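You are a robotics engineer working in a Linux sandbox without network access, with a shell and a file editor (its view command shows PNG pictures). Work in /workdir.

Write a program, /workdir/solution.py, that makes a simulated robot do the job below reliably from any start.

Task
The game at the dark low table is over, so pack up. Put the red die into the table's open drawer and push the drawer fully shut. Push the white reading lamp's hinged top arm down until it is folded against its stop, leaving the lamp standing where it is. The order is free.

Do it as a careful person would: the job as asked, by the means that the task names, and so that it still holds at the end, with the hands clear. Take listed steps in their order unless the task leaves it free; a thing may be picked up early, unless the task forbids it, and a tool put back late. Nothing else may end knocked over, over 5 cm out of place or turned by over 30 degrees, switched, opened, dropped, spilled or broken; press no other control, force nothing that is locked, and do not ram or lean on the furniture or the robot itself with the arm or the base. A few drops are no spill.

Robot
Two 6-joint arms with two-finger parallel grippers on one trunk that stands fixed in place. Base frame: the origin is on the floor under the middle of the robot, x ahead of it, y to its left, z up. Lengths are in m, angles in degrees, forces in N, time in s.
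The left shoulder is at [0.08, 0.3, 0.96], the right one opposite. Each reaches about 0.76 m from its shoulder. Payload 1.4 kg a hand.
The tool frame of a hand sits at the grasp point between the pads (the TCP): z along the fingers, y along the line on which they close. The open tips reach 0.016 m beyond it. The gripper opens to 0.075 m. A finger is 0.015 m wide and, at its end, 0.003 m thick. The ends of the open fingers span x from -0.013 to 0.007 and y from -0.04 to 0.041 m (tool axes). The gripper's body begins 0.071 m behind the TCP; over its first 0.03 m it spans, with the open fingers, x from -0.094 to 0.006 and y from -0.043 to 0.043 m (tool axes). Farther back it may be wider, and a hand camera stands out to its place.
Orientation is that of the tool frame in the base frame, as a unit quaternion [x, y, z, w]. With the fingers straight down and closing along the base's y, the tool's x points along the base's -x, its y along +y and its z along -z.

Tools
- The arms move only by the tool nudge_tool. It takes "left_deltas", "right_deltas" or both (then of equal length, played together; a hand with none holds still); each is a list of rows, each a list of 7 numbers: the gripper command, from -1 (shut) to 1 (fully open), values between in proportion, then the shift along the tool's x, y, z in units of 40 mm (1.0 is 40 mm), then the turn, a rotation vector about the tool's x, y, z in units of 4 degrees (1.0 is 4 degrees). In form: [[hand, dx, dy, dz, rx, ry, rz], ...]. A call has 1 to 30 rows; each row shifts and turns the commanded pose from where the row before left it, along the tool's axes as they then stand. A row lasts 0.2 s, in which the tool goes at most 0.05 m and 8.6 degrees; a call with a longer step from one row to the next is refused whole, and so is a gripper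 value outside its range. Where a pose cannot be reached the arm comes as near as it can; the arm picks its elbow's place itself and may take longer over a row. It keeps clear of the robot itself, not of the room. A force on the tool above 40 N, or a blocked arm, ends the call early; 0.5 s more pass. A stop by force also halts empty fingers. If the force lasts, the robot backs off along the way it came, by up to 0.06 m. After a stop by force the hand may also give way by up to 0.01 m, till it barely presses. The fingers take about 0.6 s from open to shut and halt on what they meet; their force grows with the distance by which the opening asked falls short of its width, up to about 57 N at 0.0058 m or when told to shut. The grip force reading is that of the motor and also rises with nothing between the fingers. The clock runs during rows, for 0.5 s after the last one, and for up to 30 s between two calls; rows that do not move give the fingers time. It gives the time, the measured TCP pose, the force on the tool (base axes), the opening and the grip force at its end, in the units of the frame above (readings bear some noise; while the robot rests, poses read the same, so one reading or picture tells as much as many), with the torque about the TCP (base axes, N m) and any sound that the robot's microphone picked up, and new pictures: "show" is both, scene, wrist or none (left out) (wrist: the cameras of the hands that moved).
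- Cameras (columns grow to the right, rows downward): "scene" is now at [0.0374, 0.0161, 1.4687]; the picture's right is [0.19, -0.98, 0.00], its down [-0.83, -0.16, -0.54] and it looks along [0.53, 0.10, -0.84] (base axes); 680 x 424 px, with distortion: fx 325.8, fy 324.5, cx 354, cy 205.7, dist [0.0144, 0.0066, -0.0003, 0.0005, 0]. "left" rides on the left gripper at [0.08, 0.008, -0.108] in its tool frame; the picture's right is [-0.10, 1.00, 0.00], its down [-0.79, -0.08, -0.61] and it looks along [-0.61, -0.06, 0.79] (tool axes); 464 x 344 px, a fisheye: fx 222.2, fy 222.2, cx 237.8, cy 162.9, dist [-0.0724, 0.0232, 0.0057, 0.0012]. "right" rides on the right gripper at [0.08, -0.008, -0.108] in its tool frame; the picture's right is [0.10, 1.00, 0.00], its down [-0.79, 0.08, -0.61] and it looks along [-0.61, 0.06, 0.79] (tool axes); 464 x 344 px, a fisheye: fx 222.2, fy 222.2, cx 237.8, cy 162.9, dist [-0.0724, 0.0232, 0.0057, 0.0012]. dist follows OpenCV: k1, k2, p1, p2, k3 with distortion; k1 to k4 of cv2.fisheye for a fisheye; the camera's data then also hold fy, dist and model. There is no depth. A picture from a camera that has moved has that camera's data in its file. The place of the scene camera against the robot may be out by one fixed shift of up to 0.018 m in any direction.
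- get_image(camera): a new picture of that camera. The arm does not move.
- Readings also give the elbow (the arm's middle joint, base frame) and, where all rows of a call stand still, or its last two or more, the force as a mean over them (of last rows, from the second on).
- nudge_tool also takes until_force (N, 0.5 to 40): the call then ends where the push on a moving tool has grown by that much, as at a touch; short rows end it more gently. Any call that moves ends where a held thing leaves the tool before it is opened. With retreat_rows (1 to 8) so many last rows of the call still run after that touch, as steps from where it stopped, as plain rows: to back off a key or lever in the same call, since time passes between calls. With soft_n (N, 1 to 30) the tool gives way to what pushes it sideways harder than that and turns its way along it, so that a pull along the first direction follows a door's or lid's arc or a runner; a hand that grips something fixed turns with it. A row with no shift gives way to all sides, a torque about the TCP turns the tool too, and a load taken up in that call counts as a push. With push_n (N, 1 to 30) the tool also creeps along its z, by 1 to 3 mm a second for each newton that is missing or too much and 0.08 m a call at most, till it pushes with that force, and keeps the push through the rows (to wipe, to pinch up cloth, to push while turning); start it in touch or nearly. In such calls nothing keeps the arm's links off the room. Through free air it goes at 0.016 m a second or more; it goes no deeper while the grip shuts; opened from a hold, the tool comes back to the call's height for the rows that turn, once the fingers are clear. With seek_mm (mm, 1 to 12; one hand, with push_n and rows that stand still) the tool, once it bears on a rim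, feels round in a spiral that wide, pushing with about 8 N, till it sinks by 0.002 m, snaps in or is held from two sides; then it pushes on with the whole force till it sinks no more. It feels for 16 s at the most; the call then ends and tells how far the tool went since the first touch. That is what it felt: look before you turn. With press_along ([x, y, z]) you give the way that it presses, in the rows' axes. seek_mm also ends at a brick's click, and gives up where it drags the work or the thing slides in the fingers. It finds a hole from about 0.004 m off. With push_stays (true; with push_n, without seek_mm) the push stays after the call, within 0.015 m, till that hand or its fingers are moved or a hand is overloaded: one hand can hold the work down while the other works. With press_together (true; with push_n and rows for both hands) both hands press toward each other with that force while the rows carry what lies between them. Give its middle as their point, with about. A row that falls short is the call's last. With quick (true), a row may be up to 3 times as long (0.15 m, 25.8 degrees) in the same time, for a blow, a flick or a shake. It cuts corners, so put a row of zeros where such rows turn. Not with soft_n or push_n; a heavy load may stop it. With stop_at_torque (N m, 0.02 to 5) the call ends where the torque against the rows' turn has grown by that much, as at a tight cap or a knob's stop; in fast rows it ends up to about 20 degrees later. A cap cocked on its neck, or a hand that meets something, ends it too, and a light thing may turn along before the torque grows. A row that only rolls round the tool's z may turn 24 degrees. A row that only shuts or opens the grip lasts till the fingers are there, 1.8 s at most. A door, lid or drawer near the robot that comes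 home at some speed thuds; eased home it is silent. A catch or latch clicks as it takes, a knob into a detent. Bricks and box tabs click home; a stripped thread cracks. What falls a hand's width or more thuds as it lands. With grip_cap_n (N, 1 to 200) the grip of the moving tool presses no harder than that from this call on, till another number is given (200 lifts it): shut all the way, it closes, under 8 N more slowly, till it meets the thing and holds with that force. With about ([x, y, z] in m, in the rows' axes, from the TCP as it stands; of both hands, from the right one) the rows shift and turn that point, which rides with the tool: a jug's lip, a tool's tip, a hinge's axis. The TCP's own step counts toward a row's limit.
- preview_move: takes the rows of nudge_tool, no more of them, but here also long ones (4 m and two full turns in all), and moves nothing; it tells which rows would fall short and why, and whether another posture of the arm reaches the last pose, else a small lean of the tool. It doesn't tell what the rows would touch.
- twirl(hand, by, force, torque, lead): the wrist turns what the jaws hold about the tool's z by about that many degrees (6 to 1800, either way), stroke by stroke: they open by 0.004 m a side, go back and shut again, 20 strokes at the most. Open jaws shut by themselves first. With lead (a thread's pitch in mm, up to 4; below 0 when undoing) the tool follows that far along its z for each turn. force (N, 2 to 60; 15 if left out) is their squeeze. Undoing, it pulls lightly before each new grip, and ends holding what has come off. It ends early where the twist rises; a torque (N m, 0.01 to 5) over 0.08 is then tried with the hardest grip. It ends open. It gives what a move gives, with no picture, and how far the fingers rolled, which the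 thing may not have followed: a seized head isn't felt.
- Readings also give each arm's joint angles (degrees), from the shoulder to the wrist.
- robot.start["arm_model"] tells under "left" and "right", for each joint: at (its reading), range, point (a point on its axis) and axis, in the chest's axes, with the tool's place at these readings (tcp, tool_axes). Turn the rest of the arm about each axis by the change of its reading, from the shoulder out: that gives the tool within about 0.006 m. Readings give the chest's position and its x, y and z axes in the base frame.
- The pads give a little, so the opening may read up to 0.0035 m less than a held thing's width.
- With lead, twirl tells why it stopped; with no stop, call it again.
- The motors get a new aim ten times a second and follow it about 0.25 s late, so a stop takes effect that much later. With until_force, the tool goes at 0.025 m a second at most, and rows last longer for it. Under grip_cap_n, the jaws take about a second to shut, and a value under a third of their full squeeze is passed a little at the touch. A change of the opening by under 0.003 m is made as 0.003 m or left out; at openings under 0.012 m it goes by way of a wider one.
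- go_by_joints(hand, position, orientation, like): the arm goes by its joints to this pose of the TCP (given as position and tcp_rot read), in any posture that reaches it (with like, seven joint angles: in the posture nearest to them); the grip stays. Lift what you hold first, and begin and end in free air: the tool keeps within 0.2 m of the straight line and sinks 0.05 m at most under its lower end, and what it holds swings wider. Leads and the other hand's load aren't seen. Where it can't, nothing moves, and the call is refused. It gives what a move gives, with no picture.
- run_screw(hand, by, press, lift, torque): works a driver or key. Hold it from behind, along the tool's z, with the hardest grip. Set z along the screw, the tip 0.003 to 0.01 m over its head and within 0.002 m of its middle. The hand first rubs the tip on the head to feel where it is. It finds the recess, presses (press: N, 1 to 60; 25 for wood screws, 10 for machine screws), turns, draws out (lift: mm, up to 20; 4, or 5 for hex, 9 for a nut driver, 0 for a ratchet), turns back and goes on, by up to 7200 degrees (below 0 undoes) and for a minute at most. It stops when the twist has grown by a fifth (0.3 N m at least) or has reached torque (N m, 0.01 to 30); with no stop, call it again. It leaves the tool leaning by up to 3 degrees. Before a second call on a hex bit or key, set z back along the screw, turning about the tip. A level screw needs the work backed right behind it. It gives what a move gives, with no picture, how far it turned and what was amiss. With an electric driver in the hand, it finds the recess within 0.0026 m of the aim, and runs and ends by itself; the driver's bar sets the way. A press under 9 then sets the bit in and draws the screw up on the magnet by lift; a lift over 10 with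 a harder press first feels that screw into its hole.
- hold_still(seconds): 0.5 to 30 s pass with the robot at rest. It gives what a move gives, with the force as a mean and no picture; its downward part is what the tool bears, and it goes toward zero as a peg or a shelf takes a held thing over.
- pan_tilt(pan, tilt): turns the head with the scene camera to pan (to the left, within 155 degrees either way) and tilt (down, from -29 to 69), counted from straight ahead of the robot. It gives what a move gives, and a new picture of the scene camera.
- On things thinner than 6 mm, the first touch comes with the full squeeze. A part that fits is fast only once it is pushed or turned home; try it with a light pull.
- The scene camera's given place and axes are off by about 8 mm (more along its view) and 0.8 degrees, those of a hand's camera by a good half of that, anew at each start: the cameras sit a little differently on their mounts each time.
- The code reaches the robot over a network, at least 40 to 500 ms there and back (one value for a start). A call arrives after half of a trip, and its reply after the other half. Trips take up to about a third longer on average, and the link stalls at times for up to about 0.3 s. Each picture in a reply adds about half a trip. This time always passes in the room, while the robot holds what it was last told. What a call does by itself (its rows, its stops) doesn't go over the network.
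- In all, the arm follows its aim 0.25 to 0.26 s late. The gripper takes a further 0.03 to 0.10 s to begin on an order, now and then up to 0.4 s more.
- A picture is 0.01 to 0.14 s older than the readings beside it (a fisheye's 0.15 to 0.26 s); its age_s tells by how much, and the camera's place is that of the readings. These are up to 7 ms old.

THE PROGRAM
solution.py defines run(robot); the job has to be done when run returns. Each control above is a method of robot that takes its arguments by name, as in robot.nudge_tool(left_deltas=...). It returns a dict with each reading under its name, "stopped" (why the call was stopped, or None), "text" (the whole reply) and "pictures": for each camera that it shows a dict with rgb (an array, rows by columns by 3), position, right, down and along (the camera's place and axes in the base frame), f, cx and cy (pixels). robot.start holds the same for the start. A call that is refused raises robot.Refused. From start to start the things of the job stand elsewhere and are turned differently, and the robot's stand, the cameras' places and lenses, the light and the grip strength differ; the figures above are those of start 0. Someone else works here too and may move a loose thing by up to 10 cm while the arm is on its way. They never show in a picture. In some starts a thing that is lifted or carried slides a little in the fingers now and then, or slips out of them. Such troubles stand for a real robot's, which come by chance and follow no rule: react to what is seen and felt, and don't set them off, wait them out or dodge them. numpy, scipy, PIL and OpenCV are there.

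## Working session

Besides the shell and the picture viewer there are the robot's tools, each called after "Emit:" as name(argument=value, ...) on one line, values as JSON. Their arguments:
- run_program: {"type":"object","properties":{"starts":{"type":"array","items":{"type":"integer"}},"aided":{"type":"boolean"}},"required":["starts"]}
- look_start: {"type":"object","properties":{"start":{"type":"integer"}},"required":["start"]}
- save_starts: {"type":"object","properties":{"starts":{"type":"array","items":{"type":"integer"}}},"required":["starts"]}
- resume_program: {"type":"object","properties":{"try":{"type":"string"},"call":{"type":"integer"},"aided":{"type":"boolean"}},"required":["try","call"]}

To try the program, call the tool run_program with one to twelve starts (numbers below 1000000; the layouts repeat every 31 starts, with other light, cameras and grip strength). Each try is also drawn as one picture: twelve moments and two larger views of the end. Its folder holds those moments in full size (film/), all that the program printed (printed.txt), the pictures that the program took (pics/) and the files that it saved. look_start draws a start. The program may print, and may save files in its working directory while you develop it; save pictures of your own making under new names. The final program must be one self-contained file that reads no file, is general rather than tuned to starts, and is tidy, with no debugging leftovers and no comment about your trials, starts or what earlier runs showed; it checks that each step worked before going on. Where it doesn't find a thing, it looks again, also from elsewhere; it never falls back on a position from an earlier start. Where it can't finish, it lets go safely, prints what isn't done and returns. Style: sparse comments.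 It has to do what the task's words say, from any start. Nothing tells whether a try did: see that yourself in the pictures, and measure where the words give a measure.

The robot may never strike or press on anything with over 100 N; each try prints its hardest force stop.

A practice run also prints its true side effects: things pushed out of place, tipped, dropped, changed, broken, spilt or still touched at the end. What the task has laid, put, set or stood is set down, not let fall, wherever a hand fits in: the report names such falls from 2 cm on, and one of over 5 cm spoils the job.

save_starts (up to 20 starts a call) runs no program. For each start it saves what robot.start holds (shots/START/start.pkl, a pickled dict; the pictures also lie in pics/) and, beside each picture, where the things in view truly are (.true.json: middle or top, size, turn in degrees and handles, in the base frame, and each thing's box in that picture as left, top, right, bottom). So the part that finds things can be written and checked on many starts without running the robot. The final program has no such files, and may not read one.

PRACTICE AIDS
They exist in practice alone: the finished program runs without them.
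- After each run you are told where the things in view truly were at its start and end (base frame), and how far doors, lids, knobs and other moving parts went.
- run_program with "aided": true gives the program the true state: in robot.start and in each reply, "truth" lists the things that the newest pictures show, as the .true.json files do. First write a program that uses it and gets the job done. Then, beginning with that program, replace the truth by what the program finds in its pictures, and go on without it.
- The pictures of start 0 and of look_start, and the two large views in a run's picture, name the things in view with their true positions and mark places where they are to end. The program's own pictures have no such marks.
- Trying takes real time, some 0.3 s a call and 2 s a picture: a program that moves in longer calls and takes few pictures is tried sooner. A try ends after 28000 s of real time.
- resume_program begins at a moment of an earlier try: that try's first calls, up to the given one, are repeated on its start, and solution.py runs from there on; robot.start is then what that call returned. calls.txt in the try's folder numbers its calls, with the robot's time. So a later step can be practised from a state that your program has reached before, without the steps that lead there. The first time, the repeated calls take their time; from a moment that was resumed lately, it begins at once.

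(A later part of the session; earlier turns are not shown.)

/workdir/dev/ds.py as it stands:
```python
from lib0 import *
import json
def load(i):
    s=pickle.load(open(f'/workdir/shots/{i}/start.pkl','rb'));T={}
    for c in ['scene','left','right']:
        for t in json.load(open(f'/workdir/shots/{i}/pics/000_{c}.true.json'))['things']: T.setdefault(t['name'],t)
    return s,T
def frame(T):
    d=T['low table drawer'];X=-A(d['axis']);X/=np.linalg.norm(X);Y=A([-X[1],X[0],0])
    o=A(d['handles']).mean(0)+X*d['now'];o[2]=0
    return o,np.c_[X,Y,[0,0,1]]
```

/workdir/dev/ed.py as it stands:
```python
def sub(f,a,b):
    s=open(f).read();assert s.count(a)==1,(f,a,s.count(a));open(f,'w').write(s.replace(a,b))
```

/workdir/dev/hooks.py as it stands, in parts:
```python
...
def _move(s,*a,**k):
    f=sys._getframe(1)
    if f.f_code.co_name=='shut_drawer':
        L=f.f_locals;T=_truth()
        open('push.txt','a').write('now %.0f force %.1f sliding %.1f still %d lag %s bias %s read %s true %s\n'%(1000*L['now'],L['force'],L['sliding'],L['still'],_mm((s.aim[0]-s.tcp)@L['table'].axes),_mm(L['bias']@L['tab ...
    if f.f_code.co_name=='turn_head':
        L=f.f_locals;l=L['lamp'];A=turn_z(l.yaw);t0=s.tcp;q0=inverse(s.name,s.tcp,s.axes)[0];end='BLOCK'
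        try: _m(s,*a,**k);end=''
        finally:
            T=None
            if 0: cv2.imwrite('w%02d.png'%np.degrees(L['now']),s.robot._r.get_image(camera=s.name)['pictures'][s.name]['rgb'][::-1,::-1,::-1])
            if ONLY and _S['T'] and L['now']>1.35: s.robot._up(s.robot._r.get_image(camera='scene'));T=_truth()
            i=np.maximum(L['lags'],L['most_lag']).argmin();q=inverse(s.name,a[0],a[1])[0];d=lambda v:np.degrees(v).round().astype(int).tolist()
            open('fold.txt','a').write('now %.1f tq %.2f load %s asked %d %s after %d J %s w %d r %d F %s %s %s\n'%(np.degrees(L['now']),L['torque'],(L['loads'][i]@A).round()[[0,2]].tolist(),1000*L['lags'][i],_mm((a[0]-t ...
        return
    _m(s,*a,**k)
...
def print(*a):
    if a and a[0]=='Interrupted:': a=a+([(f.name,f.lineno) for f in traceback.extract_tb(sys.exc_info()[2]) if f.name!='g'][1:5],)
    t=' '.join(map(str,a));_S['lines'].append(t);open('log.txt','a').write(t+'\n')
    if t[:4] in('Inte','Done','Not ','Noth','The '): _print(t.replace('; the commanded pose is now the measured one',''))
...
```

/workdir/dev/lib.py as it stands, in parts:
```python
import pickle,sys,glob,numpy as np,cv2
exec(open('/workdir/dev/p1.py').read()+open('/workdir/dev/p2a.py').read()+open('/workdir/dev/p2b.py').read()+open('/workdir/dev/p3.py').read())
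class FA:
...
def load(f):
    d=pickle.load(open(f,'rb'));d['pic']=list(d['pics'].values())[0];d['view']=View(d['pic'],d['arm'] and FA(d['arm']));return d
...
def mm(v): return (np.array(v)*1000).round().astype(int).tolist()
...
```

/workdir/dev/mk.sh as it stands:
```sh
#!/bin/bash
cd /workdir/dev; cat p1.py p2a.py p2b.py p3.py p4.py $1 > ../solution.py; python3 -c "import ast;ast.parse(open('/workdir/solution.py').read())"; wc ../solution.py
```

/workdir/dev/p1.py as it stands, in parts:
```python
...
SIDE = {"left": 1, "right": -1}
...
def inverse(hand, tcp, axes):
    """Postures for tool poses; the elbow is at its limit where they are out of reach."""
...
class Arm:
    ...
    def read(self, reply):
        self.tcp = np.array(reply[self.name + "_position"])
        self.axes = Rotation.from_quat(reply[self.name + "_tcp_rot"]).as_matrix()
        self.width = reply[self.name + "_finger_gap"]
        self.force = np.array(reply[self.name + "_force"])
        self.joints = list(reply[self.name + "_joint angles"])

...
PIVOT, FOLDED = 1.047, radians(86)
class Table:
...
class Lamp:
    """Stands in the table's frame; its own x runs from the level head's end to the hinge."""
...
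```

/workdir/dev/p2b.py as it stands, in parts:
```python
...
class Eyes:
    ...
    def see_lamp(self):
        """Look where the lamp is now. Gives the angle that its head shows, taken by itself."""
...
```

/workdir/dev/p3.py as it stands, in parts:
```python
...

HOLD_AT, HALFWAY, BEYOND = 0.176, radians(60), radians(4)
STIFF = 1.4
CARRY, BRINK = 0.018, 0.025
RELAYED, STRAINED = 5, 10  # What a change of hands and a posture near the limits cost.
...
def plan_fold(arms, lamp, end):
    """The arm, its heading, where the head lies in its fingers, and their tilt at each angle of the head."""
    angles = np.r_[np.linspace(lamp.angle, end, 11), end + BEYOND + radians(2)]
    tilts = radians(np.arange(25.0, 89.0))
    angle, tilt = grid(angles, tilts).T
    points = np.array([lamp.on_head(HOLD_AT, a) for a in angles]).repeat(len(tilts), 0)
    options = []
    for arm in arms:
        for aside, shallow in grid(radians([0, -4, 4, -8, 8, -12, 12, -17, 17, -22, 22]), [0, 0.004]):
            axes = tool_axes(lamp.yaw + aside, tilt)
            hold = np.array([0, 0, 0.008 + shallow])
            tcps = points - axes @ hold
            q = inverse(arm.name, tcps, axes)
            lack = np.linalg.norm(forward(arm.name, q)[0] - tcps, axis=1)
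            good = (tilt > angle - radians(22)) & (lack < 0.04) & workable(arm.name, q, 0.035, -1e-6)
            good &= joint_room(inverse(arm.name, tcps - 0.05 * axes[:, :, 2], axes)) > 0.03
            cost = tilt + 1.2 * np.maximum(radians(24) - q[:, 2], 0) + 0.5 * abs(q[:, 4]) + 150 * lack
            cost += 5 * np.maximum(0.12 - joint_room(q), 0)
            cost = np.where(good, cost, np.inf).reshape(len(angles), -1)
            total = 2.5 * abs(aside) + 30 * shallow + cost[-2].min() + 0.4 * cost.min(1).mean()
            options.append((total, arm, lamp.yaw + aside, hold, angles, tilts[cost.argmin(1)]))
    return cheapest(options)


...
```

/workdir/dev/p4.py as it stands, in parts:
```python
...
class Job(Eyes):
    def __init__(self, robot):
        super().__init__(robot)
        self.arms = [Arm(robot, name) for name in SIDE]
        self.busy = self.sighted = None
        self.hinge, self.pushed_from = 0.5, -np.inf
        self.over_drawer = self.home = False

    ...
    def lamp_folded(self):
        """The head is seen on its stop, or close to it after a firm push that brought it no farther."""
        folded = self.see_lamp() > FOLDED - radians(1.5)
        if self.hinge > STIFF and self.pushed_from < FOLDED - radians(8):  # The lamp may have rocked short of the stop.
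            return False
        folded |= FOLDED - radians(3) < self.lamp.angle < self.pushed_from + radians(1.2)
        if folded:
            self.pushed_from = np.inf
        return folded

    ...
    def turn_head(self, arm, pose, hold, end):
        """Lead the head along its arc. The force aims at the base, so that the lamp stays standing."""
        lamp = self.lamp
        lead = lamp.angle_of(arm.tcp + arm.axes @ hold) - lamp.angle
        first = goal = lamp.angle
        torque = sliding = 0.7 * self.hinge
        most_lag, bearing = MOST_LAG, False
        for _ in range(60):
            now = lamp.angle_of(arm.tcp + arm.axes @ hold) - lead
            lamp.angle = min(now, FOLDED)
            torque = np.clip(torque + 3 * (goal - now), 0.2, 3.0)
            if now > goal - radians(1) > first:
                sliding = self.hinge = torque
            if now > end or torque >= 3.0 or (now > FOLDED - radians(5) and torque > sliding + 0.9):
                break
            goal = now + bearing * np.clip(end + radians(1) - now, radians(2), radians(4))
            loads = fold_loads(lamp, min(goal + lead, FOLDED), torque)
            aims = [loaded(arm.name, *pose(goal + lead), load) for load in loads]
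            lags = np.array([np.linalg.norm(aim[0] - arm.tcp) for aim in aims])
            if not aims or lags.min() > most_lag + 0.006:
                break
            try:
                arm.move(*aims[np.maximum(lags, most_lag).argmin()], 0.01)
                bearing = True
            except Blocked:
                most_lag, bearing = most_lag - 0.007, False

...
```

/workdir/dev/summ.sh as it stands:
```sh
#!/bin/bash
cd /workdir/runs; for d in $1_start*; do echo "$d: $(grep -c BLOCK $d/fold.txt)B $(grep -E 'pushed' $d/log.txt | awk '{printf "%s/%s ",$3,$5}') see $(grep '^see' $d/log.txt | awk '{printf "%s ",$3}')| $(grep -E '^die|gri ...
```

```bash
cd /workdir/runs; for s in 193 224 228; do echo $s; tail -9 054_start$s/fold.txt | sed 's/ None//'; grep stop: 054_start$s/log.txt; done
```

```text
193
now 85.0 tq 1.07 load [6.0, -6.0] asked 73 [-15, 10, -72] after 70 J [81, 37, -25] w 33 r 177 F [-5.0, 1.0, 6.0] 
now 85.1 tq 1.06 load [6.0, -6.0] asked 75 [-4, 9, -75] after 95 J [89, 19, -19] w 33 r 158 F [-7.0, -0.0, 9.0] 
now 89.2 tq 1.06 load [6.0, -5.0] asked 82 [-13, 13, -80] after 54 J [91, 20, -18] w 33 r 186 F [-24.0, 4.0, 9.0] 
now 88.3 tq 1.21 load [6.0, -7.0] asked 78 [-16, 14, -76] after 88 J [90, 20, -18] w 33 r 176 F [-6.0, 0.0, 6.0] 
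now 88.6 tq 1.34 load [7.0, -6.0] asked 81 [-15, 15, -79] after 81 J [89, 21, -18] w 33 r 176 F [-26.0, 6.0, 10.0] 
now 88.5 tq 1.47 load [8.0, -6.0] asked 76 [-13, 15, -74] after 74 J [90, 20, -18] w 33 r 177 F [-3.0, -3.0, 6.0] 
now 88.5 tq 1.61 load [9.0, -7.0] asked 81 [-15, 17, -79] after 81 J [90, 20, -18] w 33 r 177 F [3.0, -3.0, 6.0] 
now 88.6 tq 1.73 load [9.0, -7.0] asked 88 [-17, 18, -85] after 94 J [90, 20, -18] w 33 r 171 F [-3.0, -1.0, 7.0] 
now 88.9 tq 1.84 load [10.0, -7.0] asked 87 [-16, 18, -84] after 80 J [90, 20, -18] w 33 r 177 F [2.0, -3.0, 5.0] 
 stop: lag before 82 asked 78 step 5 dq [1.0, -4.0, -1.0, 9.0, 1.0, 1.0] rot 12 F [-0.4  0.2  0.8]
224
now 69.1 tq 1.54 load [7.0, -8.0] asked 84 [-13, 11, -83] after 83 J [69, 40, 4] w 33 r 170 F [-6.0, 0.0, 8.0] 
now 72.1 tq 1.59 load [7.0, -7.0] asked 77 [-8, 12, -76] after 76 J [71, 39, 0] w 33 r 170 F [-11.0, 1.0, 9.0] 
now 75.4 tq 1.63 load [8.0, -7.0] asked 79 [-7, 12, -78] after 76 J [73, 40, -7] w 33 r 171 F [-12.0, 1.0, 9.0] 
now 78.6 tq 1.67 load [9.0, -7.0] asked 82 [-7, 13, -81] after 79 J [76, 40, -16] w 33 r 172 F [-12.0, 2.0, 10.0] 
now 82.3 tq 1.68 load [9.0, -7.0] asked 87 [-5, 14, -86] after 85 J [81, 36, -24] w 33 r 173 F [-15.0, 3.0, 9.0] 
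now 86.3 tq 1.68 load [9.0, -6.0] asked 78 [-3, 13, -77] after 98 J [89, 19, -20] w 33 r 152 F [-11.0, 0.0, 10.0] 
now 85.0 tq 1.17 load [6.0, -6.0] asked 72 [-17, 11, -70] after 69 J [81, 37, -22] w 33 r 185 F [5.0, -2.0, 4.0] 
now 85.2 tq 1.16 load [6.0, -6.0] asked 75 [-5, 9, -74] after 100 J [90, 18, -18] w 33 r 159 F [-5.0, 0.0, 7.0] 
now 89.8 tq 1.13 load [6.0, -5.0] asked 84 [-15, 12, -83] after 63 J [90, 21, -19] w 33 r 182 F [-2.0, -0.0, 1.0] BLOCK
 stop: lag before 101 asked 85 step 16 dq [1.0, -3.0, 2.0, 7.0, -0.0, 0.0] rot 12 F [-1.1 -1.1  1.1]
228
now 87.7 tq 2.43 load [13.0, -6.0] asked 65 [4, 45, -48] after 62 J [91, 22, -18] w 34 r 193 F [-13.0, 0.0, 6.0] 
now 87.6 tq 2.61 load [14.0, -6.0] asked 62 [6, 47, -42] after 65 J [92, 22, -19] w 34 r 189 F [-1.0, -4.0, 3.0] 
now 88.0 tq 2.77 load [15.0, -6.0] asked 65 [6, 49, -43] after 62 J [91, 24, -20] w 34 r 190 F [-13.0, 1.0, 6.0] 
now 88.1 tq 2.92 load [16.0, -6.0] asked 67 [6, 50, -45] after 67 J [91, 23, -20] w 34 r 190 F [-6.0, -2.0, 4.0] 
now 85.0 tq 1.70 load [9.0, -8.0] asked 86 [-18, 27, -80] after 83 J [80, 38, -20] w 33 r 180 F [-9.0, 1.0, 7.0] 
now 85.1 tq 1.70 load [9.0, -7.0] asked 79 [-1, 23, -76] after 85 J [89, 25, -20] w 33 r 174 F [9.0, -2.0, -2.0] BLOCK
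now 89.6 tq 1.67 load [9.0, -6.0] asked 73 [-10, 25, -69] after 73 J [88, 26, -20] w 33 r 174 F [9.0, -2.0, -1.0] BLOCK
now 89.7 tq 1.67 load [9.0, -6.0] asked 73 [-10, 25, -69] after 70 J [88, 28, -21] w 33 r 177 F [-6.0, -0.0, 6.0] 
now 89.3 tq 1.69 load [9.0, -6.0] asked 72 [-7, 24, -69] after 72 J [90, 22, -19] w 33 r 178 F [4.0, -5.0, 3.0] 
 stop: lag before 86 asked 76 step 16 dq [2.0, -9.0, -10.0, 9.0, 1.0, 2.0] rot 9 F [ 6.   2.4 -0.3]
 stop: lag before 71 asked 79 step 8 dq [2.0, -4.0, -1.0, 6.0, 2.0, 2.0] rot 10 F [8.3 3.3 0.3]
 stop: lag before 67 asked 74 step 7 dq [2.0, -4.0, -2.0, 6.0, 3.0, 2.0] rot 10 F [10.9  4.2  0.4]
 stop: lag before 83 asked 80 step 16 dq [1.0, -11.0, -10.0, 6.0, 0.0, 2.0] rot 7 F [ 8.2  3.8 -1.8]
 stop: lag before 0 asked 74 step 74 dq [1.0, -3.0, 1.0, 5.0, 0.0, 2.0] rot 10 F [ 7.8  4.4 -1.1]
```

```bash
cd /workdir/dev; python3 - <<'E'
from ed import sub
sub('p4.py','''            if now > end or torque >= 3.0 or (now > FOLDED - radians(5) and torque > sliding + 0.9):
                break
''','''            stretched = now > FOLDED + radians(2) and inverse(arm.name, arm.tcp, arm.axes)[0, 2] < radians(8)
            if now > end or stretched or torque >= 3.0 or (now > FOLDED - radians(5) and torque > sliding + 0.9):
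                break
''')
sub('p4.py','''        folded = self.see_lamp() > FOLDED - radians(1.5)
        if self.hinge > STIFF and self.pushed_from < FOLDED - radians(8):  # The lamp may have rocked short of the stop.
            return False
        folded |= FOLDED - radians(3) < self.lamp.angle < self.pushed_from + radians(1.2)
''','''        folded = self.see_lamp() > FOLDED - radians(1.5)
        folded |= FOLDED - radians(3) < self.lamp.angle < self.pushed_from + radians(1.2)
        # A stiff hinge can rock the lamp before the stop is reached, so it gets a finishing push.
        folded &= self.hinge < STIFF or self.pushed_from > FOLDED - radians(8)
''')
sub('p3.py','STIFF = 1.4\n','STIFF = 1.4  # N m\n')
E
./mk.sh hooks.py
```

```text
 1331  7916 67379 ../solution.py
```

Emit:
run_program(starts=[228,224,193,104,38])

```text
start 228: the program ran to its end; ended at 235 s after 131 calls; force stops 0; side effects: none; picture: runs/055_start228/film.png
truly, at the start (base frame, m): dice middle [0.553, 0.049, 0.763], turned -28.0 degrees; inside of the low table drawer top [0.624, -0.016, 0.673], turned -45.0 degrees; low table drawer middle [0.6, -0.039, 0.683], slid to 0.12 (shut 0.0, open 0.22); reading lamp head middle [0.722, -0.059, 1.047], turned to -0.0 degrees (shut -86.0, open 0.0); coaster middle [0.546, -0.008, 0.676], turned -45.0 degrees; cushion middle [0.543, 0.559, 0.564]
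truly, at the end (base frame, m): dice middle [0.553, 0.049, 0.763], turned -28.0 degrees; inside of the low table drawer top [0.624, -0.016, 0.673], turned -45.0 degrees; low table drawer middle [0.6, -0.039, 0.683], slid to 0.12 (shut 0.0, open 0.22); reading lamp head middle [0.774, 0.002, 0.962], turned to -85.1 degrees (shut -86.0, open 0.0)
truly, parts that move: low table drawer slides from 0 (shut) to 220 (open) mm: 120 at the start, 120 to 120 on the way, 120 at the end; reading lamp head turns from -86 (shut) to 0 (open) degrees: -0 at the start, -85.1 to -0 on the way, -85.1 at the end; reading lamp key slides from 0 (shut) to 1 (open) mm: -0 at the start, -0 to -0 on the way, -0 at the end
Interrupted: back_off stopped in row 8 (right hand): the arm was blocked [('back_off', 993), ('_move', 1301), ('move', 237), ('reach', 234)]

start 224: the program ran to its end; ended at 185 s after 106 calls; force stops 0; side effects: none; picture: runs/055_start224/film.png
truly, at the start (base frame, m): dice middle [0.532, 0.301, 0.763], turned 162.0 degrees; inside of the low table drawer top [0.553, 0.126, 0.673], turned -45.0 degrees; low table drawer middle [0.53, 0.103, 0.683], slid to 0.12 (shut 0.0, open 0.22); reading lamp head middle [0.651, 0.083, 1.047], turned to -0.0 degrees (shut -86.0, open 0.0); coaster middle [0.475, 0.133, 0.676], turned -45.0 degrees; reading lamp key middle [0.645, 0.122, 0.776], slid to -0.0 (shut 0.0, open 0.001); reading lamp middle [0.693, 0.125, 0.905], turned -45.0 degrees; low table middle [0.778, 0.351, 0.632], turned -45.0 degrees
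truly, at the end (base frame, m): dice middle [0.532, 0.301, 0.763], turned 162.0 degrees; low table drawer middle [0.53, 0.103, 0.683], slid to 0.12 (shut 0.0, open 0.22); reading lamp head middle [0.705, 0.137, 0.962], turned to -85.3 degrees (shut -86.0, open 0.0)
truly, parts that move: low table drawer slides from 0 (shut) to 220 (open) mm: 120 at the start, 120 to 120 on the way, 120 at the end; reading lamp head turns from -86 (shut) to 0 (open) degrees: -0 at the start, -85.3 to -0 on the way, -85.3 at the end; reading lamp key slides from 0 (shut) to 1 (open) mm: -0 at the start, -0 to -0 on the way, -0 at the end

start 193: the program ran to its end; ended at 209 s after 105 calls; force stops 0; side effects: none; picture: runs/055_start193/film.png
truly, at the start (base frame, m): dice middle [0.532, 0.301, 0.763], turned 162.0 degrees; inside of the low table drawer top [0.553, 0.126, 0.673], turned -45.0 degrees; low table drawer middle [0.53, 0.103, 0.683], slid to 0.12 (shut 0.0, open 0.22); reading lamp head middle [0.651, 0.083, 1.047], turned to -0.0 degrees (shut -86.0, open 0.0); coaster middle [0.475, 0.133, 0.676], turned -45.0 degrees; reading lamp key middle [0.645, 0.122, 0.776], slid to -0.0 (shut 0.0, open 0.001); reading lamp middle [0.693, 0.125, 0.905], turned -45.0 degrees; low table middle [0.778, 0.351, 0.632], turned -45.0 degrees
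truly, at the end (base frame, m): dice middle [0.532, 0.301, 0.763], turned 162.0 degrees; low table drawer middle [0.53, 0.103, 0.683], slid to 0.12 (shut 0.0, open 0.22); reading lamp head middle [0.705, 0.137, 0.962], turned to -84.8 degrees (shut -86.0, open 0.0)
truly, parts that move: low table drawer slides from 0 (shut) to 220 (open) mm: 120 at the start, 120 to 120 on the way, 120 at the end; reading lamp head turns from -86 (shut) to 0 (open) degrees: -0 at the start, -84.8 to -0 on the way, -84.8 at the end; reading lamp key slides from 0 (shut) to 1 (open) mm: -0 at the start, -0 to -0 on the way, -0 at the end

start 104: the program ran to its end; ended at 198 s after 113 calls; force stops 0; side effects: none; picture: runs/055_start104/film.png
truly, at the start (base frame, m): dice middle [0.553, 0.049, 0.763], turned -28.0 degrees; inside of the low table drawer top [0.624, -0.016, 0.673], turned -45.0 degrees; low table drawer middle [0.6, -0.039, 0.683], slid to 0.12 (shut 0.0, open 0.22); reading lamp head middle [0.722, -0.059, 1.047], turned to -0.0 degrees (shut -86.0, open 0.0); coaster middle [0.546, -0.008, 0.676], turned -45.0 degrees; cushion middle [0.543, 0.559, 0.564]
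truly, at the end (base frame, m): dice middle [0.553, 0.049, 0.763], turned -28.0 degrees; low table drawer middle [0.6, -0.039, 0.683], slid to 0.12 (shut 0.0, open 0.22); reading lamp head middle [0.772, 0.0, 0.962], turned to -86.0 degrees (shut -86.0, open 0.0)
truly, parts that move: low table drawer slides from 0 (shut) to 220 (open) mm: 120 at the start, 120 to 120 on the way, 120 at the end; reading lamp head turns from -86 (shut) to 0 (open) degrees: -0 at the start, -86 to -0 on the way, -86 at the end; reading lamp key slides from 0 (shut) to 1 (open) mm: -0 at the start, -0 to -0 on the way, -0 at the end

start 38: the program ran to its end; ended at 133 s after 85 calls; force stops 0; side effects: none; picture: runs/055_start38/film.png
truly, at the start (base frame, m): dice middle [0.532, 0.301, 0.763], turned 162.0 degrees; inside of the low table drawer top [0.553, 0.126, 0.673], turned -45.0 degrees; low table drawer middle [0.53, 0.103, 0.683], slid to 0.12 (shut 0.0, open 0.22); reading lamp head middle [0.651, 0.083, 1.047], turned to -0.0 degrees (shut -86.0, open 0.0); coaster middle [0.475, 0.133, 0.676], turned -45.0 degrees; reading lamp key middle [0.645, 0.122, 0.776], slid to -0.0 (shut 0.0, open 0.001); reading lamp middle [0.693, 0.125, 0.905], turned -45.0 degrees; low table middle [0.778, 0.351, 0.632], turned -45.0 degrees
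truly, at the end (base frame, m): dice middle [0.532, 0.301, 0.763], turned 162.0 degrees; low table drawer middle [0.53, 0.103, 0.683], slid to 0.12 (shut 0.0, open 0.22); reading lamp head middle [0.703, 0.136, 0.962], turned to -84.5 degrees (shut -86.0, open 0.0)
truly, parts that move: low table drawer slides from 0 (shut) to 220 (open) mm: 120 at the start, 120 to 120 on the way, 120 at the end; reading lamp head turns from -86 (shut) to 0 (open) degrees: -0 at the start, -84.5 to -0 on the way, -84.5 at the end; reading lamp key slides from 0 (shut) to 1 (open) mm: -0 at the start, -0 to -0 on the way, -0 at the end
```

```bash
cd /workdir/dev; cp ../solution_v2.bak ../solution.py; ./summ.sh 055
```

```text
055_start104: 6B 61.5/1.55 88.2/1.64 89.3/1.20  see 0.0 61.1 85.0 87.0 | 
055_start193: 0B 59.0/1.97 89.4/1.62 89.0/1.13  see 0.2 60.5 85.9 86.4 | 
055_start224: 0B 61.6/1.94 89.1/1.62 89.8/1.12  see -0.2 61.7 87.0 87.4 | 
055_start228: 4B 60.5/1.69 87.9/1.96 88.7/1.56 88.5/1.12  see -0.2 60.4 84.3 86.1 86.5 | 
055_start38: 0B 63.2/1.60 89.9/1.37  see -0.1 61.9 86.2 | 
```

```bash
cd /workdir/dev; cat > j3.py <<'E'
import ds
exec(open('lib.py').read().replace("open('/workdir/dev/p3.py').read()","open('/workdir/dev/p3.py').read().replace('options.append((total, arm, lamp.yaw + aside, hold, angles, tilts[cost.argmin(1)]))','options.append((total,total, aside, shallow, q.reshape(len(angles),-1,6)[-2,cost[-2].argmin()],lack.reshape(len(angles),-1)[-2,cost[-2].argmin()],tilts[cost[-2].argmin()]))')"))
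class A:
    def __init__(s,n): s.name=n
seen=set()
for i in range(31):
    s,T=ds.load(i);o,R=ds.frame(T);k=tuple(mm(o[:2]))
    if k in seen: continue
    seen.add(k);t=Table(o[0],o[1],np.arctan2(R[1,0],R[0,0]),.12)
    l=Lamp(t,dict(lamp_x=.184,lamp_y=-.1,lamp_turn=0,angle=FOLDED-radians(1)));out=[]
    for n in SIDE:
        try: c,a,sh,q,lack,tilt=plan_fold([A(n)],l,FOLDED);out.append('%s %.2f aside %.0f sh %.0f tilt %.0f bend %.0f yaw %.0f lack %.0f'%(n[0],c,np.degrees(a),1e3*sh,np.degrees(tilt),np.degrees(q[2]),np.degrees(q[4]),1e3*lack))
        except Trouble: out.append('-')
    print(i,k,out)
E
python3 j3.py
```

```text
0 (582, -58) ['-', 'r 3.05 aside -12 sh 4 tilt 87 bend 22 yaw 14 lack 0']
1 (511, 13) ['l 3.27 aside -22 sh 0 tilt 70 bend 24 yaw 49 lack 0', 'r 1.99 aside 0 sh 0 tilt 72 bend 25 yaw 18 lack 0']
6 (579, -157) ['-', 'r 2.13 aside 0 sh 0 tilt 65 bend 79 yaw -45 lack 0']
7 (511, 84) ['l 2.77 aside -12 sh 0 tilt 66 bend 23 yaw 51 lack 0', 'r 2.73 aside 0 sh 4 tilt 88 bend 17 yaw 14 lack 0']
8 (470, -152) ['-', 'r 1.65 aside 0 sh 0 tilt 65 bend 91 yaw -6 lack 0']
10 (508, -16) ['l 1.59 aside 0 sh 0 tilt 65 bend 38 yaw 1 lack 0', 'r 2.30 aside 0 sh 0 tilt 65 bend 82 yaw -59 lack 0']
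15 (437, -157) ['l 2.83 aside -4 sh 4 tilt 88 bend 17 yaw 10 lack 0', 'r 2.16 aside 0 sh 0 tilt 65 bend 119 yaw -47 lack 0']
18 (511, -58) ['l 5.70 aside -22 sh 4 tilt 88 bend 6 yaw 61 lack 2', 'r 1.86 aside 0 sh 0 tilt 65 bend 33 yaw 23 lack 0']
21 (437, -87) ['l 1.70 aside 0 sh 0 tilt 65 bend 30 yaw 10 lack 0', 'r 2.26 aside 0 sh 0 tilt 65 bend 111 yaw -55 lack 0']
22 (582, -199) ['-', 'r 2.48 aside -4 sh 0 tilt 76 bend 23 yaw 35 lack 0']
26 (420, -202) ['-', 'r 1.59 aside 0 sh 0 tilt 65 bend 106 yaw 0 lack 0']
27 (508, -228) ['-', 'r 2.04 aside 0 sh 0 tilt 65 bend 102 yaw -37 lack 0']
```

```bash
cd /workdir/dev; python3 - <<'E'
from ed import sub
sub('p4.py','''            if now > end or stretched or torque''','''            self.laboured = stretched or self.hinge > STIFF
            if now > end or stretched or torque''')
sub('p4.py','''        # A stiff hinge can rock the lamp before the stop is reached, so it gets a finishing push.
        folded &= self.hinge < STIFF or self.pushed_from > FOLDED - radians(8)
''','''        # A stiff hinge or a stretched arm can leave less of a gap than shows, so these get a finishing push.
        folded &= not self.laboured or self.pushed_from > FOLDED - NEARLY
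''')
sub('p4.py','self.over_drawer = self.home = False','self.laboured = self.over_drawer = self.home = False')
sub('p3.py','HOLD_AT, HALFWAY, BEYOND = 0.176, radians(60), radians(4)','HOLD_AT, HALFWAY, NEARLY, BEYOND = 0.176, radians(60), radians(8), radians(4)')
sub('p3.py','''    options = []
    for arm in arms:
        for aside, shallow in''','''    stretching = 4 if lamp.angle > end - NEARLY else 1.2
    options = []
    for arm in arms:
        for aside, shallow in''')
sub('p3.py','cost = tilt + 1.2 * np.maximum(radians(24)','cost = tilt + stretching * np.maximum(radians(24)')
sub('hooks.py',"L['now']>1.35:","L['now']>1.47:")
E
python3 j3.py | cut -c1-130; ./mk.sh hooks.py
```

```text
0 (582, -58) ['-', 'r 3.13 aside -17 sh 4 tilt 86 bend 24 yaw 7 lack 0']
1 (511, 13) ['l 3.27 aside -22 sh 0 tilt 70 bend 24 yaw 49 lack 0', 'r 1.99 aside 0 sh 0 tilt 72 bend 25 yaw 18 lack 0']
6 (579, -157) ['-', 'r 2.13 aside 0 sh 0 tilt 65 bend 79 yaw -45 lack 0']
7 (511, 84) ['l 2.79 aside -12 sh 0 tilt 67 bend 26 yaw 51 lack 0', 'r 2.93 aside -8 sh 4 tilt 88 bend 22 yaw 4 lack 0']
8 (470, -152) ['-', 'r 1.65 aside 0 sh 0 tilt 65 bend 91 yaw -6 lack 0']
10 (508, -16) ['l 1.59 aside 0 sh 0 tilt 65 bend 38 yaw 1 lack 0', 'r 2.30 aside 0 sh 0 tilt 65 bend 82 yaw -59 lack 0']
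15 (437, -157) ['l 3.17 aside -8 sh 4 tilt 88 bend 20 yaw 5 lack 0', 'r 2.16 aside 0 sh 0 tilt 65 bend 119 yaw -47 lack 0']
18 (511, -58) ['l 6.93 aside -22 sh 4 tilt 88 bend 6 yaw 61 lack 2', 'r 1.86 aside 0 sh 0 tilt 65 bend 33 yaw 23 lack 0']
21 (437, -87) ['l 1.70 aside 0 sh 0 tilt 65 bend 30 yaw 10 lack 0', 'r 2.26 aside 0 sh 0 tilt 65 bend 111 yaw -55 lack 0']
22 (582, -199) ['-', 'r 2.49 aside -4 sh 0 tilt 77 bend 25 yaw 35 lack 0']
26 (420, -202) ['-', 'r 1.59 aside 0 sh 0 tilt 65 bend 106 yaw 0 lack 0']
27 (508, -228) ['-', 'r 2.04 aside 0 sh 0 tilt 65 bend 102 yaw -37 lack 0']
 1333  7940 67545 ../solution.py
```

Emit:
run_program(starts=[224,193,38,7,228], aided=true)

```text
start 224: the program ran to its end; ended at 188 s after 114 calls; force stops 1, the hardest at 40 N; side effects: none; picture: runs/056_start224/film.png
truly, at the start (base frame, m): dice middle [0.532, 0.301, 0.763], turned 162.0 degrees; inside of the low table drawer top [0.553, 0.126, 0.673], turned -45.0 degrees; low table drawer middle [0.53, 0.103, 0.683], slid to 0.12 (shut 0.0, open 0.22); reading lamp head middle [0.651, 0.083, 1.047], turned to -0.0 degrees (shut -86.0, open 0.0); coaster middle [0.475, 0.133, 0.676], turned -45.0 degrees; reading lamp key middle [0.645, 0.122, 0.776], slid to -0.0 (shut 0.0, open 0.001); reading lamp middle [0.693, 0.125, 0.905], turned -45.0 degrees; low table middle [0.778, 0.351, 0.632], turned -45.0 degrees
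truly, at the end (base frame, m): dice middle [0.532, 0.301, 0.763], turned 162.0 degrees; low table drawer middle [0.53, 0.103, 0.683], slid to 0.12 (shut 0.0, open 0.22); reading lamp head middle [0.707, 0.138, 0.962], turned to -86.0 degrees (shut -86.0, open 0.0)
truly, parts that move: low table drawer slides from 0 (shut) to 220 (open) mm: 120 at the start, 120 to 120 on the way, 120 at the end; reading lamp head turns from -86 (shut) to 0 (open) degrees: -0 at the start, -86 to -0 on the way, -86 at the end; reading lamp key slides from 0 (shut) to 1 (open) mm: -0 at the start, -0 to -0 on the way, -0 at the end
Interrupted: stopped in row 2 (right hand): the force on the tool passed its limit at 40 N (the readings are from after the stop) [('fold_lamp', 1033), ('turn_head', 1072), ('_move', 1295), ('move', 237)]

start 193: the program ran to its end; ended at 215 s after 112 calls; force stops 0; side effects: none; picture: runs/056_start193/film.png
truly, at the start (base frame, m): dice middle [0.532, 0.301, 0.763], turned 162.0 degrees; inside of the low table drawer top [0.553, 0.126, 0.673], turned -45.0 degrees; low table drawer middle [0.53, 0.103, 0.683], slid to 0.12 (shut 0.0, open 0.22); reading lamp head middle [0.651, 0.083, 1.047], turned to -0.0 degrees (shut -86.0, open 0.0); coaster middle [0.475, 0.133, 0.676], turned -45.0 degrees; reading lamp key middle [0.645, 0.122, 0.776], slid to -0.0 (shut 0.0, open 0.001); reading lamp middle [0.693, 0.125, 0.905], turned -45.0 degrees; low table middle [0.778, 0.351, 0.632], turned -45.0 degrees
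truly, at the end (base frame, m): dice middle [0.532, 0.301, 0.763], turned 162.0 degrees; low table drawer middle [0.53, 0.103, 0.683], slid to 0.12 (shut 0.0, open 0.22); reading lamp head middle [0.705, 0.139, 0.962], turned to -84.9 degrees (shut -86.0, open 0.0)
truly, parts that move: low table drawer slides from 0 (shut) to 220 (open) mm: 120 at the start, 120 to 120 on the way, 120 at the end; reading lamp head turns from -86 (shut) to 0 (open) degrees: -0 at the start, -84.9 to -0 on the way, -84.9 at the end; reading lamp key slides from 0 (shut) to 1 (open) mm: -0 at the start, -0 to -0 on the way, -0 at the end

start 38: the program ran to its end; ended at 131 s after 95 calls; force stops 1, the hardest at 40 N; side effects: none; picture: runs/056_start38/film.png
truly, at the start (base frame, m): dice middle [0.532, 0.301, 0.763], turned 162.0 degrees; inside of the low table drawer top [0.553, 0.126, 0.673], turned -45.0 degrees; low table drawer middle [0.53, 0.103, 0.683], slid to 0.12 (shut 0.0, open 0.22); reading lamp head middle [0.651, 0.083, 1.047], turned to -0.0 degrees (shut -86.0, open 0.0); coaster middle [0.475, 0.133, 0.676], turned -45.0 degrees; reading lamp key middle [0.645, 0.122, 0.776], slid to -0.0 (shut 0.0, open 0.001); reading lamp middle [0.693, 0.125, 0.905], turned -45.0 degrees; low table middle [0.778, 0.351, 0.632], turned -45.0 degrees
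truly, at the end (base frame, m): dice middle [0.532, 0.301, 0.763], turned 162.0 degrees; low table drawer middle [0.53, 0.103, 0.683], slid to 0.12 (shut 0.0, open 0.22); reading lamp head middle [0.706, 0.137, 0.962], turned to -85.7 degrees (shut -86.0, open 0.0); reading lamp middle [0.692, 0.124, 0.905], turned -46.0 degrees; reading lamp key middle [0.644, 0.122, 0.776], slid to -0.0 (shut 0.0, open 0.001); low table middle [0.778, 0.351, 0.632], turned -45.0 degrees; coaster middle [0.475, 0.133, 0.676], turned -45.0 degrees; bolster middle [1.015, 0.111, 0.582]
truly, parts that move: low table drawer slides from 0 (shut) to 220 (open) mm: 120 at the start, 120 to 120 on the way, 120 at the end; reading lamp head turns from -86 (shut) to 0 (open) degrees: -0 at the start, -85.7 to -0 on the way, -85.7 at the end; reading lamp key slides from 0 (shut) to 1 (open) mm: -0 at the start, -0 to -0 on the way, -0 at the end
Interrupted: stopped in row 2 (right hand): the force on the tool passed its limit at 40 N (the readings are from after the stop) [('fold_lamp', 1034), ('_move', 1303), ('move', 237), ('reach', 234)]
Interrupted: back_off stopped in row 1 (right hand): the arm was blocked [('back_off', 988), ('grip', 272), ('_follow', 1313), ('follow', 227)]
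Interrupted: back_off stopped in row 3 (right hand): the arm was blocked [('back_off', 994), ('_move', 1303), ('move', 237), ('reach', 234)]
Interrupted: back_off out of the arm's reach [('back_off', 994), ('_move', 1303), ('move', 237), ('reach', 234)]
Interrupted: the arm does not get clear [('withdraw', 982)]
Interrupted: back_off out of the arm's reach [('back_off', 994), ('_move', 1303), ('move', 237), ('reach', 234)]
Interrupted: back_off out of the arm's reach [('back_off', 994), ('_move', 1303), ('move', 237), ('reach', 234)]
Interrupted: back_off out of the arm's reach [('back_off', 994), ('_move', 1303), ('move', 237), ('reach', 234)]
Interrupted: the arm does not get clear [('withdraw', 982)]
Interrupted: back_off out of the arm's reach [('back_off', 994), ('_move', 1303), ('move', 237), ('reach', 234)]
Interrupted: back_off out of the arm's reach [('back_off', 994), ('_move', 1303), ('move', 237), ('reach', 234)]
Interrupted: back_off out of the arm's reach [('back_off', 994), ('_move', 1303), ('move', 237), ('reach', 234)]
Interrupted: the arm does not get clear [('withdraw', 982)]
Interrupted: back_off out of the arm's reach [('back_off', 994), ('_move', 1303), ('move', 237), ('reach', 234)]
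Interrupted: back_off out of the arm's reach [('back_off', 994), ('_move', 1303), ('move', 237), ('reach', 234)]
Interrupted: back_off out of the arm's reach [('back_off', 994), ('_move', 1303), ('move', 237), ('reach', 234)]
Interrupted: the arm does not get clear [('withdraw', 982)]

start 7: the program ran to its end; ended at 197 s after 114 calls; force stops 0; side effects: none; picture: runs/056_start7/film.png
truly, at the start (base frame, m): dice middle [0.532, 0.301, 0.763], turned 162.0 degrees; inside of the low table drawer top [0.553, 0.126, 0.673], turned -45.0 degrees; low table drawer middle [0.53, 0.103, 0.683], slid to 0.12 (shut 0.0, open 0.22); reading lamp head middle [0.651, 0.083, 1.047], turned to -0.0 degrees (shut -86.0, open 0.0); coaster middle [0.475, 0.133, 0.676], turned -45.0 degrees; reading lamp key middle [0.645, 0.122, 0.776], slid to -0.0 (shut 0.0, open 0.001); reading lamp middle [0.693, 0.125, 0.905], turned -45.0 degrees; low table middle [0.778, 0.351, 0.632], turned -45.0 degrees
truly, at the end (base frame, m): dice middle [0.532, 0.301, 0.763], turned 162.0 degrees; low table drawer middle [0.53, 0.103, 0.683], slid to 0.12 (shut 0.0, open 0.22); reading lamp head middle [0.707, 0.138, 0.962], turned to -86.0 degrees (shut -86.0, open 0.0)
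truly, parts that move: low table drawer slides from 0 (shut) to 220 (open) mm: 120 at the start, 120 to 120 on the way, 120 at the end; reading lamp head turns from -86 (shut) to 0 (open) degrees: -0 at the start, -86 to -0 on the way, -86 at the end; reading lamp key slides from 0 (shut) to 1 (open) mm: -0 at the start, -0 to -0 on the way, -0 at the end

start 228: the program ran to its end; ended at 214 s after 145 calls; force stops 0; side effects: none; picture: runs/056_start228/film.png
truly, at the start (base frame, m): dice middle [0.553, 0.049, 0.763], turned -28.0 degrees; inside of the low table drawer top [0.624, -0.016, 0.673], turned -45.0 degrees; low table drawer middle [0.6, -0.039, 0.683], slid to 0.12 (shut 0.0, open 0.22); reading lamp head middle [0.722, -0.059, 1.047], turned to -0.0 degrees (shut -86.0, open 0.0); coaster middle [0.546, -0.008, 0.676], turned -45.0 degrees; cushion middle [0.543, 0.559, 0.564]
truly, at the end (base frame, m): dice middle [0.553, 0.049, 0.763], turned -28.0 degrees; inside of the low table drawer top [0.624, -0.016, 0.673], turned -45.0 degrees; low table drawer middle [0.6, -0.039, 0.683], slid to 0.12 (shut 0.0, open 0.22); reading lamp head middle [0.768, 0.002, 0.962], turned to -85.0 degrees (shut -86.0, open 0.0)
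truly, parts that move: low table drawer slides from 0 (shut) to 220 (open) mm: 120 at the start, 120 to 120 on the way, 120 at the end; reading lamp head turns from -86 (shut) to 0 (open) degrees: -0 at the start, -85 to -0 on the way, -85 at the end; reading lamp key slides from 0 (shut) to 1 (open) mm: -0 at the start, -0 to -0 on the way, -0 at the end
```

```bash
cd /workdir/dev; cp ../solution_v2.bak ../solution.py; for d in ../runs/056_*; do echo $d; grep -E '^see|^sight|pushed' $d/log.txt | tail -5 | cut -c1-100; tail -3 $d/fold.txt | sed -E 's/ \[[-0-9]+, [-0-9]+, [-0-9]+\] after/ after/'; done
```

```text
../runs/056_start193
sight ang 60.8 turn -0.2 at [184, -101, 12] | true 58.6 0.0 [184, -100] griperr [5, 6, 8]
 pushed to 88.8 hinge 1.62 lag 100
see ang 86.3 turn 0.1 at [182, -102, 12] | true 84.6 -0.4 [182, -100] griperr [4, 5, 12]
 pushed to 89.8 hinge 1.11 lag 80
see ang 86.3 turn -1.9 at [183, -101, 12] | true 84.9 -2.4 [183, -98] griperr [3, 4, 12]
now 85.0 tq 1.14 load [6.0, -6.0] asked 74 after 71 J [80, 38, -23] w 33 r 180 F [-6.0, 0.0, 6.0] true 84.7 -0.4 [-2, 0, 0] 
now 85.1 tq 1.13 load [6.0, -6.0] asked 77 after 88 J [88, 23, -18] w 33 r 171 F [1.0, -1.0, 6.0] true 84.8 -2.0 [10, 1, 1] 
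now 89.4 tq 1.11 load [6.0, -6.0] asked 87 after 79 J [89, 21, -18] w 33 r 179 F [-7.0, 1.0, 7.0] true 84.9 -2.4 [4, 1, 0] 
../runs/056_start224
see ang 61.8 turn -0.3 at [183, -102, 10] | true 60.5 -0.8 [183, -100] griperr [4, 4, 8]
sight ang 62.8 turn -0.7 at [183, -102, 12] | true 60.5 -0.8 [183, -100] griperr [5, 6, 9]
 pushed to 89.0 hinge 1.68 lag 79
see ang 87.4 turn -1.9 at [182, -103, 12] | true 85.6 -1.6 [183, -100] griperr [4, 5, 12]
see ang 87.6 turn -2.1 at [182, -103, 12] | true 86.0 -2.0 [183, -100] griperr [4, 5, 12]
now 85.0 tq 1.18 load [6.0, -6.0] asked 76 after 72 J [80, 37, -22] w 33 r 181 F [-1.0, -0.0, 3.0] true 85.6 -2.0 [-1, 0, 0] 
now 85.1 tq 1.17 load [6.0, -6.0] asked 80 after 91 J [88, 23, -19] w 33 r 171 F [-10.0, 1.0, 9.0] true 86.0 -2.0 [9, -1, 1] 
now 89.1 tq 1.17 load [6.0, -6.0] asked 76 after 70 J [90, 21, -19] w 33 r 177 F [-2.0, 1.0, 1.0] true 86.0 -2.0 [4, 0, 1] BLOCK
../runs/056_start228
sight ang 60.8 turn 0.4 at [184, -101, -8] | true 58.5 -0.4 [184, -99] griperr [7, -6, -11]
 pushed to 88.7 hinge 1.72 lag 73
see ang 85.7 turn -4.9 at [179, -94, -8] | true 84.4 -6.1 [179, -92] griperr [5, -6, -8]
 pushed to 90.5 hinge 1.79 lag 63
see ang 86.2 turn -8.0 at [181, -93, -8] | true 85.0 -8.9 [181, -91] griperr [4, -6, -8]
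now 89.8 tq 1.60 load [9.0, -6.0] asked 70 after 68 J [90, 22, -20] w 33 r 178 F [-6.0, -1.0, 6.0] true 84.9 -8.6 [17, 6, 1] 
now 89.9 tq 1.70 load [9.0, -6.0] asked 73 after 76 J [90, 24, -22] w 33 r 175 F [2.0, -1.0, 1.0] true 84.9 -8.9 [14, 6, 1] BLOCK
now 89.9 tq 1.80 load [10.0, -5.0] asked 62 after 62 J [91, 22, -19] w 33 r 174 F [2.0, -4.0, 3.0] true 84.9 -8.9 [13, 7, 1] 
../runs/056_start38
sight ang -0.8 turn -0.0 at [184, -102, 10] | true 0.0 0.0 [184, -100] griperr [1, 5, 12]
 pushed to 63.9 hinge 1.63 lag 87
see ang 62.3 turn 0.7 at [183, -101, 10] | true 60.7 -0.4 [183, -100] griperr [5, 4, 7]
sight ang 63.5 turn -0.3 at [183, -101, 13] | true 60.7 -0.4 [183, -100] griperr [5, 6, 9]
 pushed to 90.4 hinge 1.37 lag 106
now 80.0 tq 1.32 load [7.0, -7.0] asked 78 after 77 J [78, 40, -20] w 33 r 179 F [-17.0, 4.0, 8.0] None 
now 83.7 tq 1.34 load [7.0, -6.0] asked 76 after 77 J [83, 32, -22] w 33 r 178 F [-10.0, 1.0, 8.0] None 
now 87.4 tq 1.36 load [7.0, -6.0] asked 79 after 106 J [89, 19, -20] w 33 r 151 F [-4.0, -1.0, 8.0] true 85.5 -0.8 [-1, 0, 0] 
../runs/056_start7
sight ang 62.1 turn -0.2 at [183, -101, 13] | true 59.8 -0.4 [184, -100] griperr [5, 4, 9]
 pushed to 88.9 hinge 1.03 lag 79
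see ang 87.6 turn -0.2 at [181, -103, 13] | true 85.9 -0.4 [182, -101] griperr [4, 2, 12]
 pushed to 89.4 hinge 0.69 lag 73
see ang 87.7 turn -0.4 at [181, -103, 13] | true 86.0 -0.4 [183, -100] griperr [3, 2, 12]
now 89.2 tq 0.81 load [4.0, -5.0] asked 75 after 70 J [89, 22, -18] w 33 r 179 F [-23.0, 4.0, 8.0] true 86.0 -0.4 [6, 0, 1] 
now 89.0 tq 0.93 load [5.0, -6.0] asked 80 after 80 J [89, 21, -18] w 33 r 179 F [-21.0, 3.0, 9.0] true 86.0 -0.4 [6, 0, 1] 
now 89.0 tq 1.03 load [5.0, -6.0] asked 72 after 73 J [90, 21, -18] w 33 r 178 F [-5.0, -0.0, 6.0] true 86.0 -0.4 [6, 0, 1] 
```

```bash
cd /workdir; ls; ls dev; ls runs | tail -20; wc -l solution.py dev/p*.py; diff solution.py solution_v2.bak && echo same
```

```text
dev
pics
runs
shots
solution.py
solution_v1.bak
solution_v2.bak
start0
tab.py
P.json
aid1.py
aid2.py
aid3.py
aid4.py
aid5.py
aid6.py
aid7.py
aid8.py
aidbase.py
aideyes.py
arm0.py
c1.py
data.py
ds.py
e1.py
e2.py
e3.py
ed.py
f1.py
f2.py
f3.py
f4.py
f5.py
first.pkl
g1.py
g10.py
g11.py
g12.py
g13.py
g14.py
g15.py
g16.py
g2.py
g3.py
g4.py
g5.py
g6.py
g7.py
g8.py
g9.py
h1.py
h10.py
h11.py
h12.py
h13.py
h14.py
h15.py
h16.py
h17.py
h18.py
h19.py
h2.py
h20.py
h21.py
h22.py
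h23.py
h3.py
h4.py
h5.py
h6.py
h7.py
h8.py
h9.py
hooks.py
hooks_d.py
hooks_e.py
hooks_lamp.py
hooks_lamp2.py
i1.py
i2.py
i3.py
i4.py
i5.py
i6.py
j1.py
j2.py
j3.py
lib.py
lib0.py
mk.sh
mont.py
p1.py
p1_v1.bak
p2a.py
p2a_old.py
p2b.py
p2b_v1.bak
p3.py
p3_v1.bak
p4.py
p4_aided.py
p4_v1.bak
peek.py
plan.py
seen.pkl
shapes.py
show.py
summ.sh
t1.py
t10.py
t2.py
t3.py
t4.py
t5.py
t6.py
t7.py
t8.py
t9.py
v1.py
v2.py
vis.py
x1.py
xl.py
xl2.py
052_start230
053_start229
054_start104
054_start193
054_start219
054_start22
054_start220
054_start224
054_start228
054_start3
055_start104
055_start193
055_start224
055_start228
055_start38
056_start193
056_start224
056_start228
056_start38
056_start7
  1217 solution.py
   363 dev/p1.py
   204 dev/p2a.py
   196 dev/p2a_old.py
   214 dev/p2b.py
   161 dev/p3.py
   283 dev/p4.py
   208 dev/p4_aided.py
     7 dev/peek.py
   144 dev/plan.py
  2997 total
same
```

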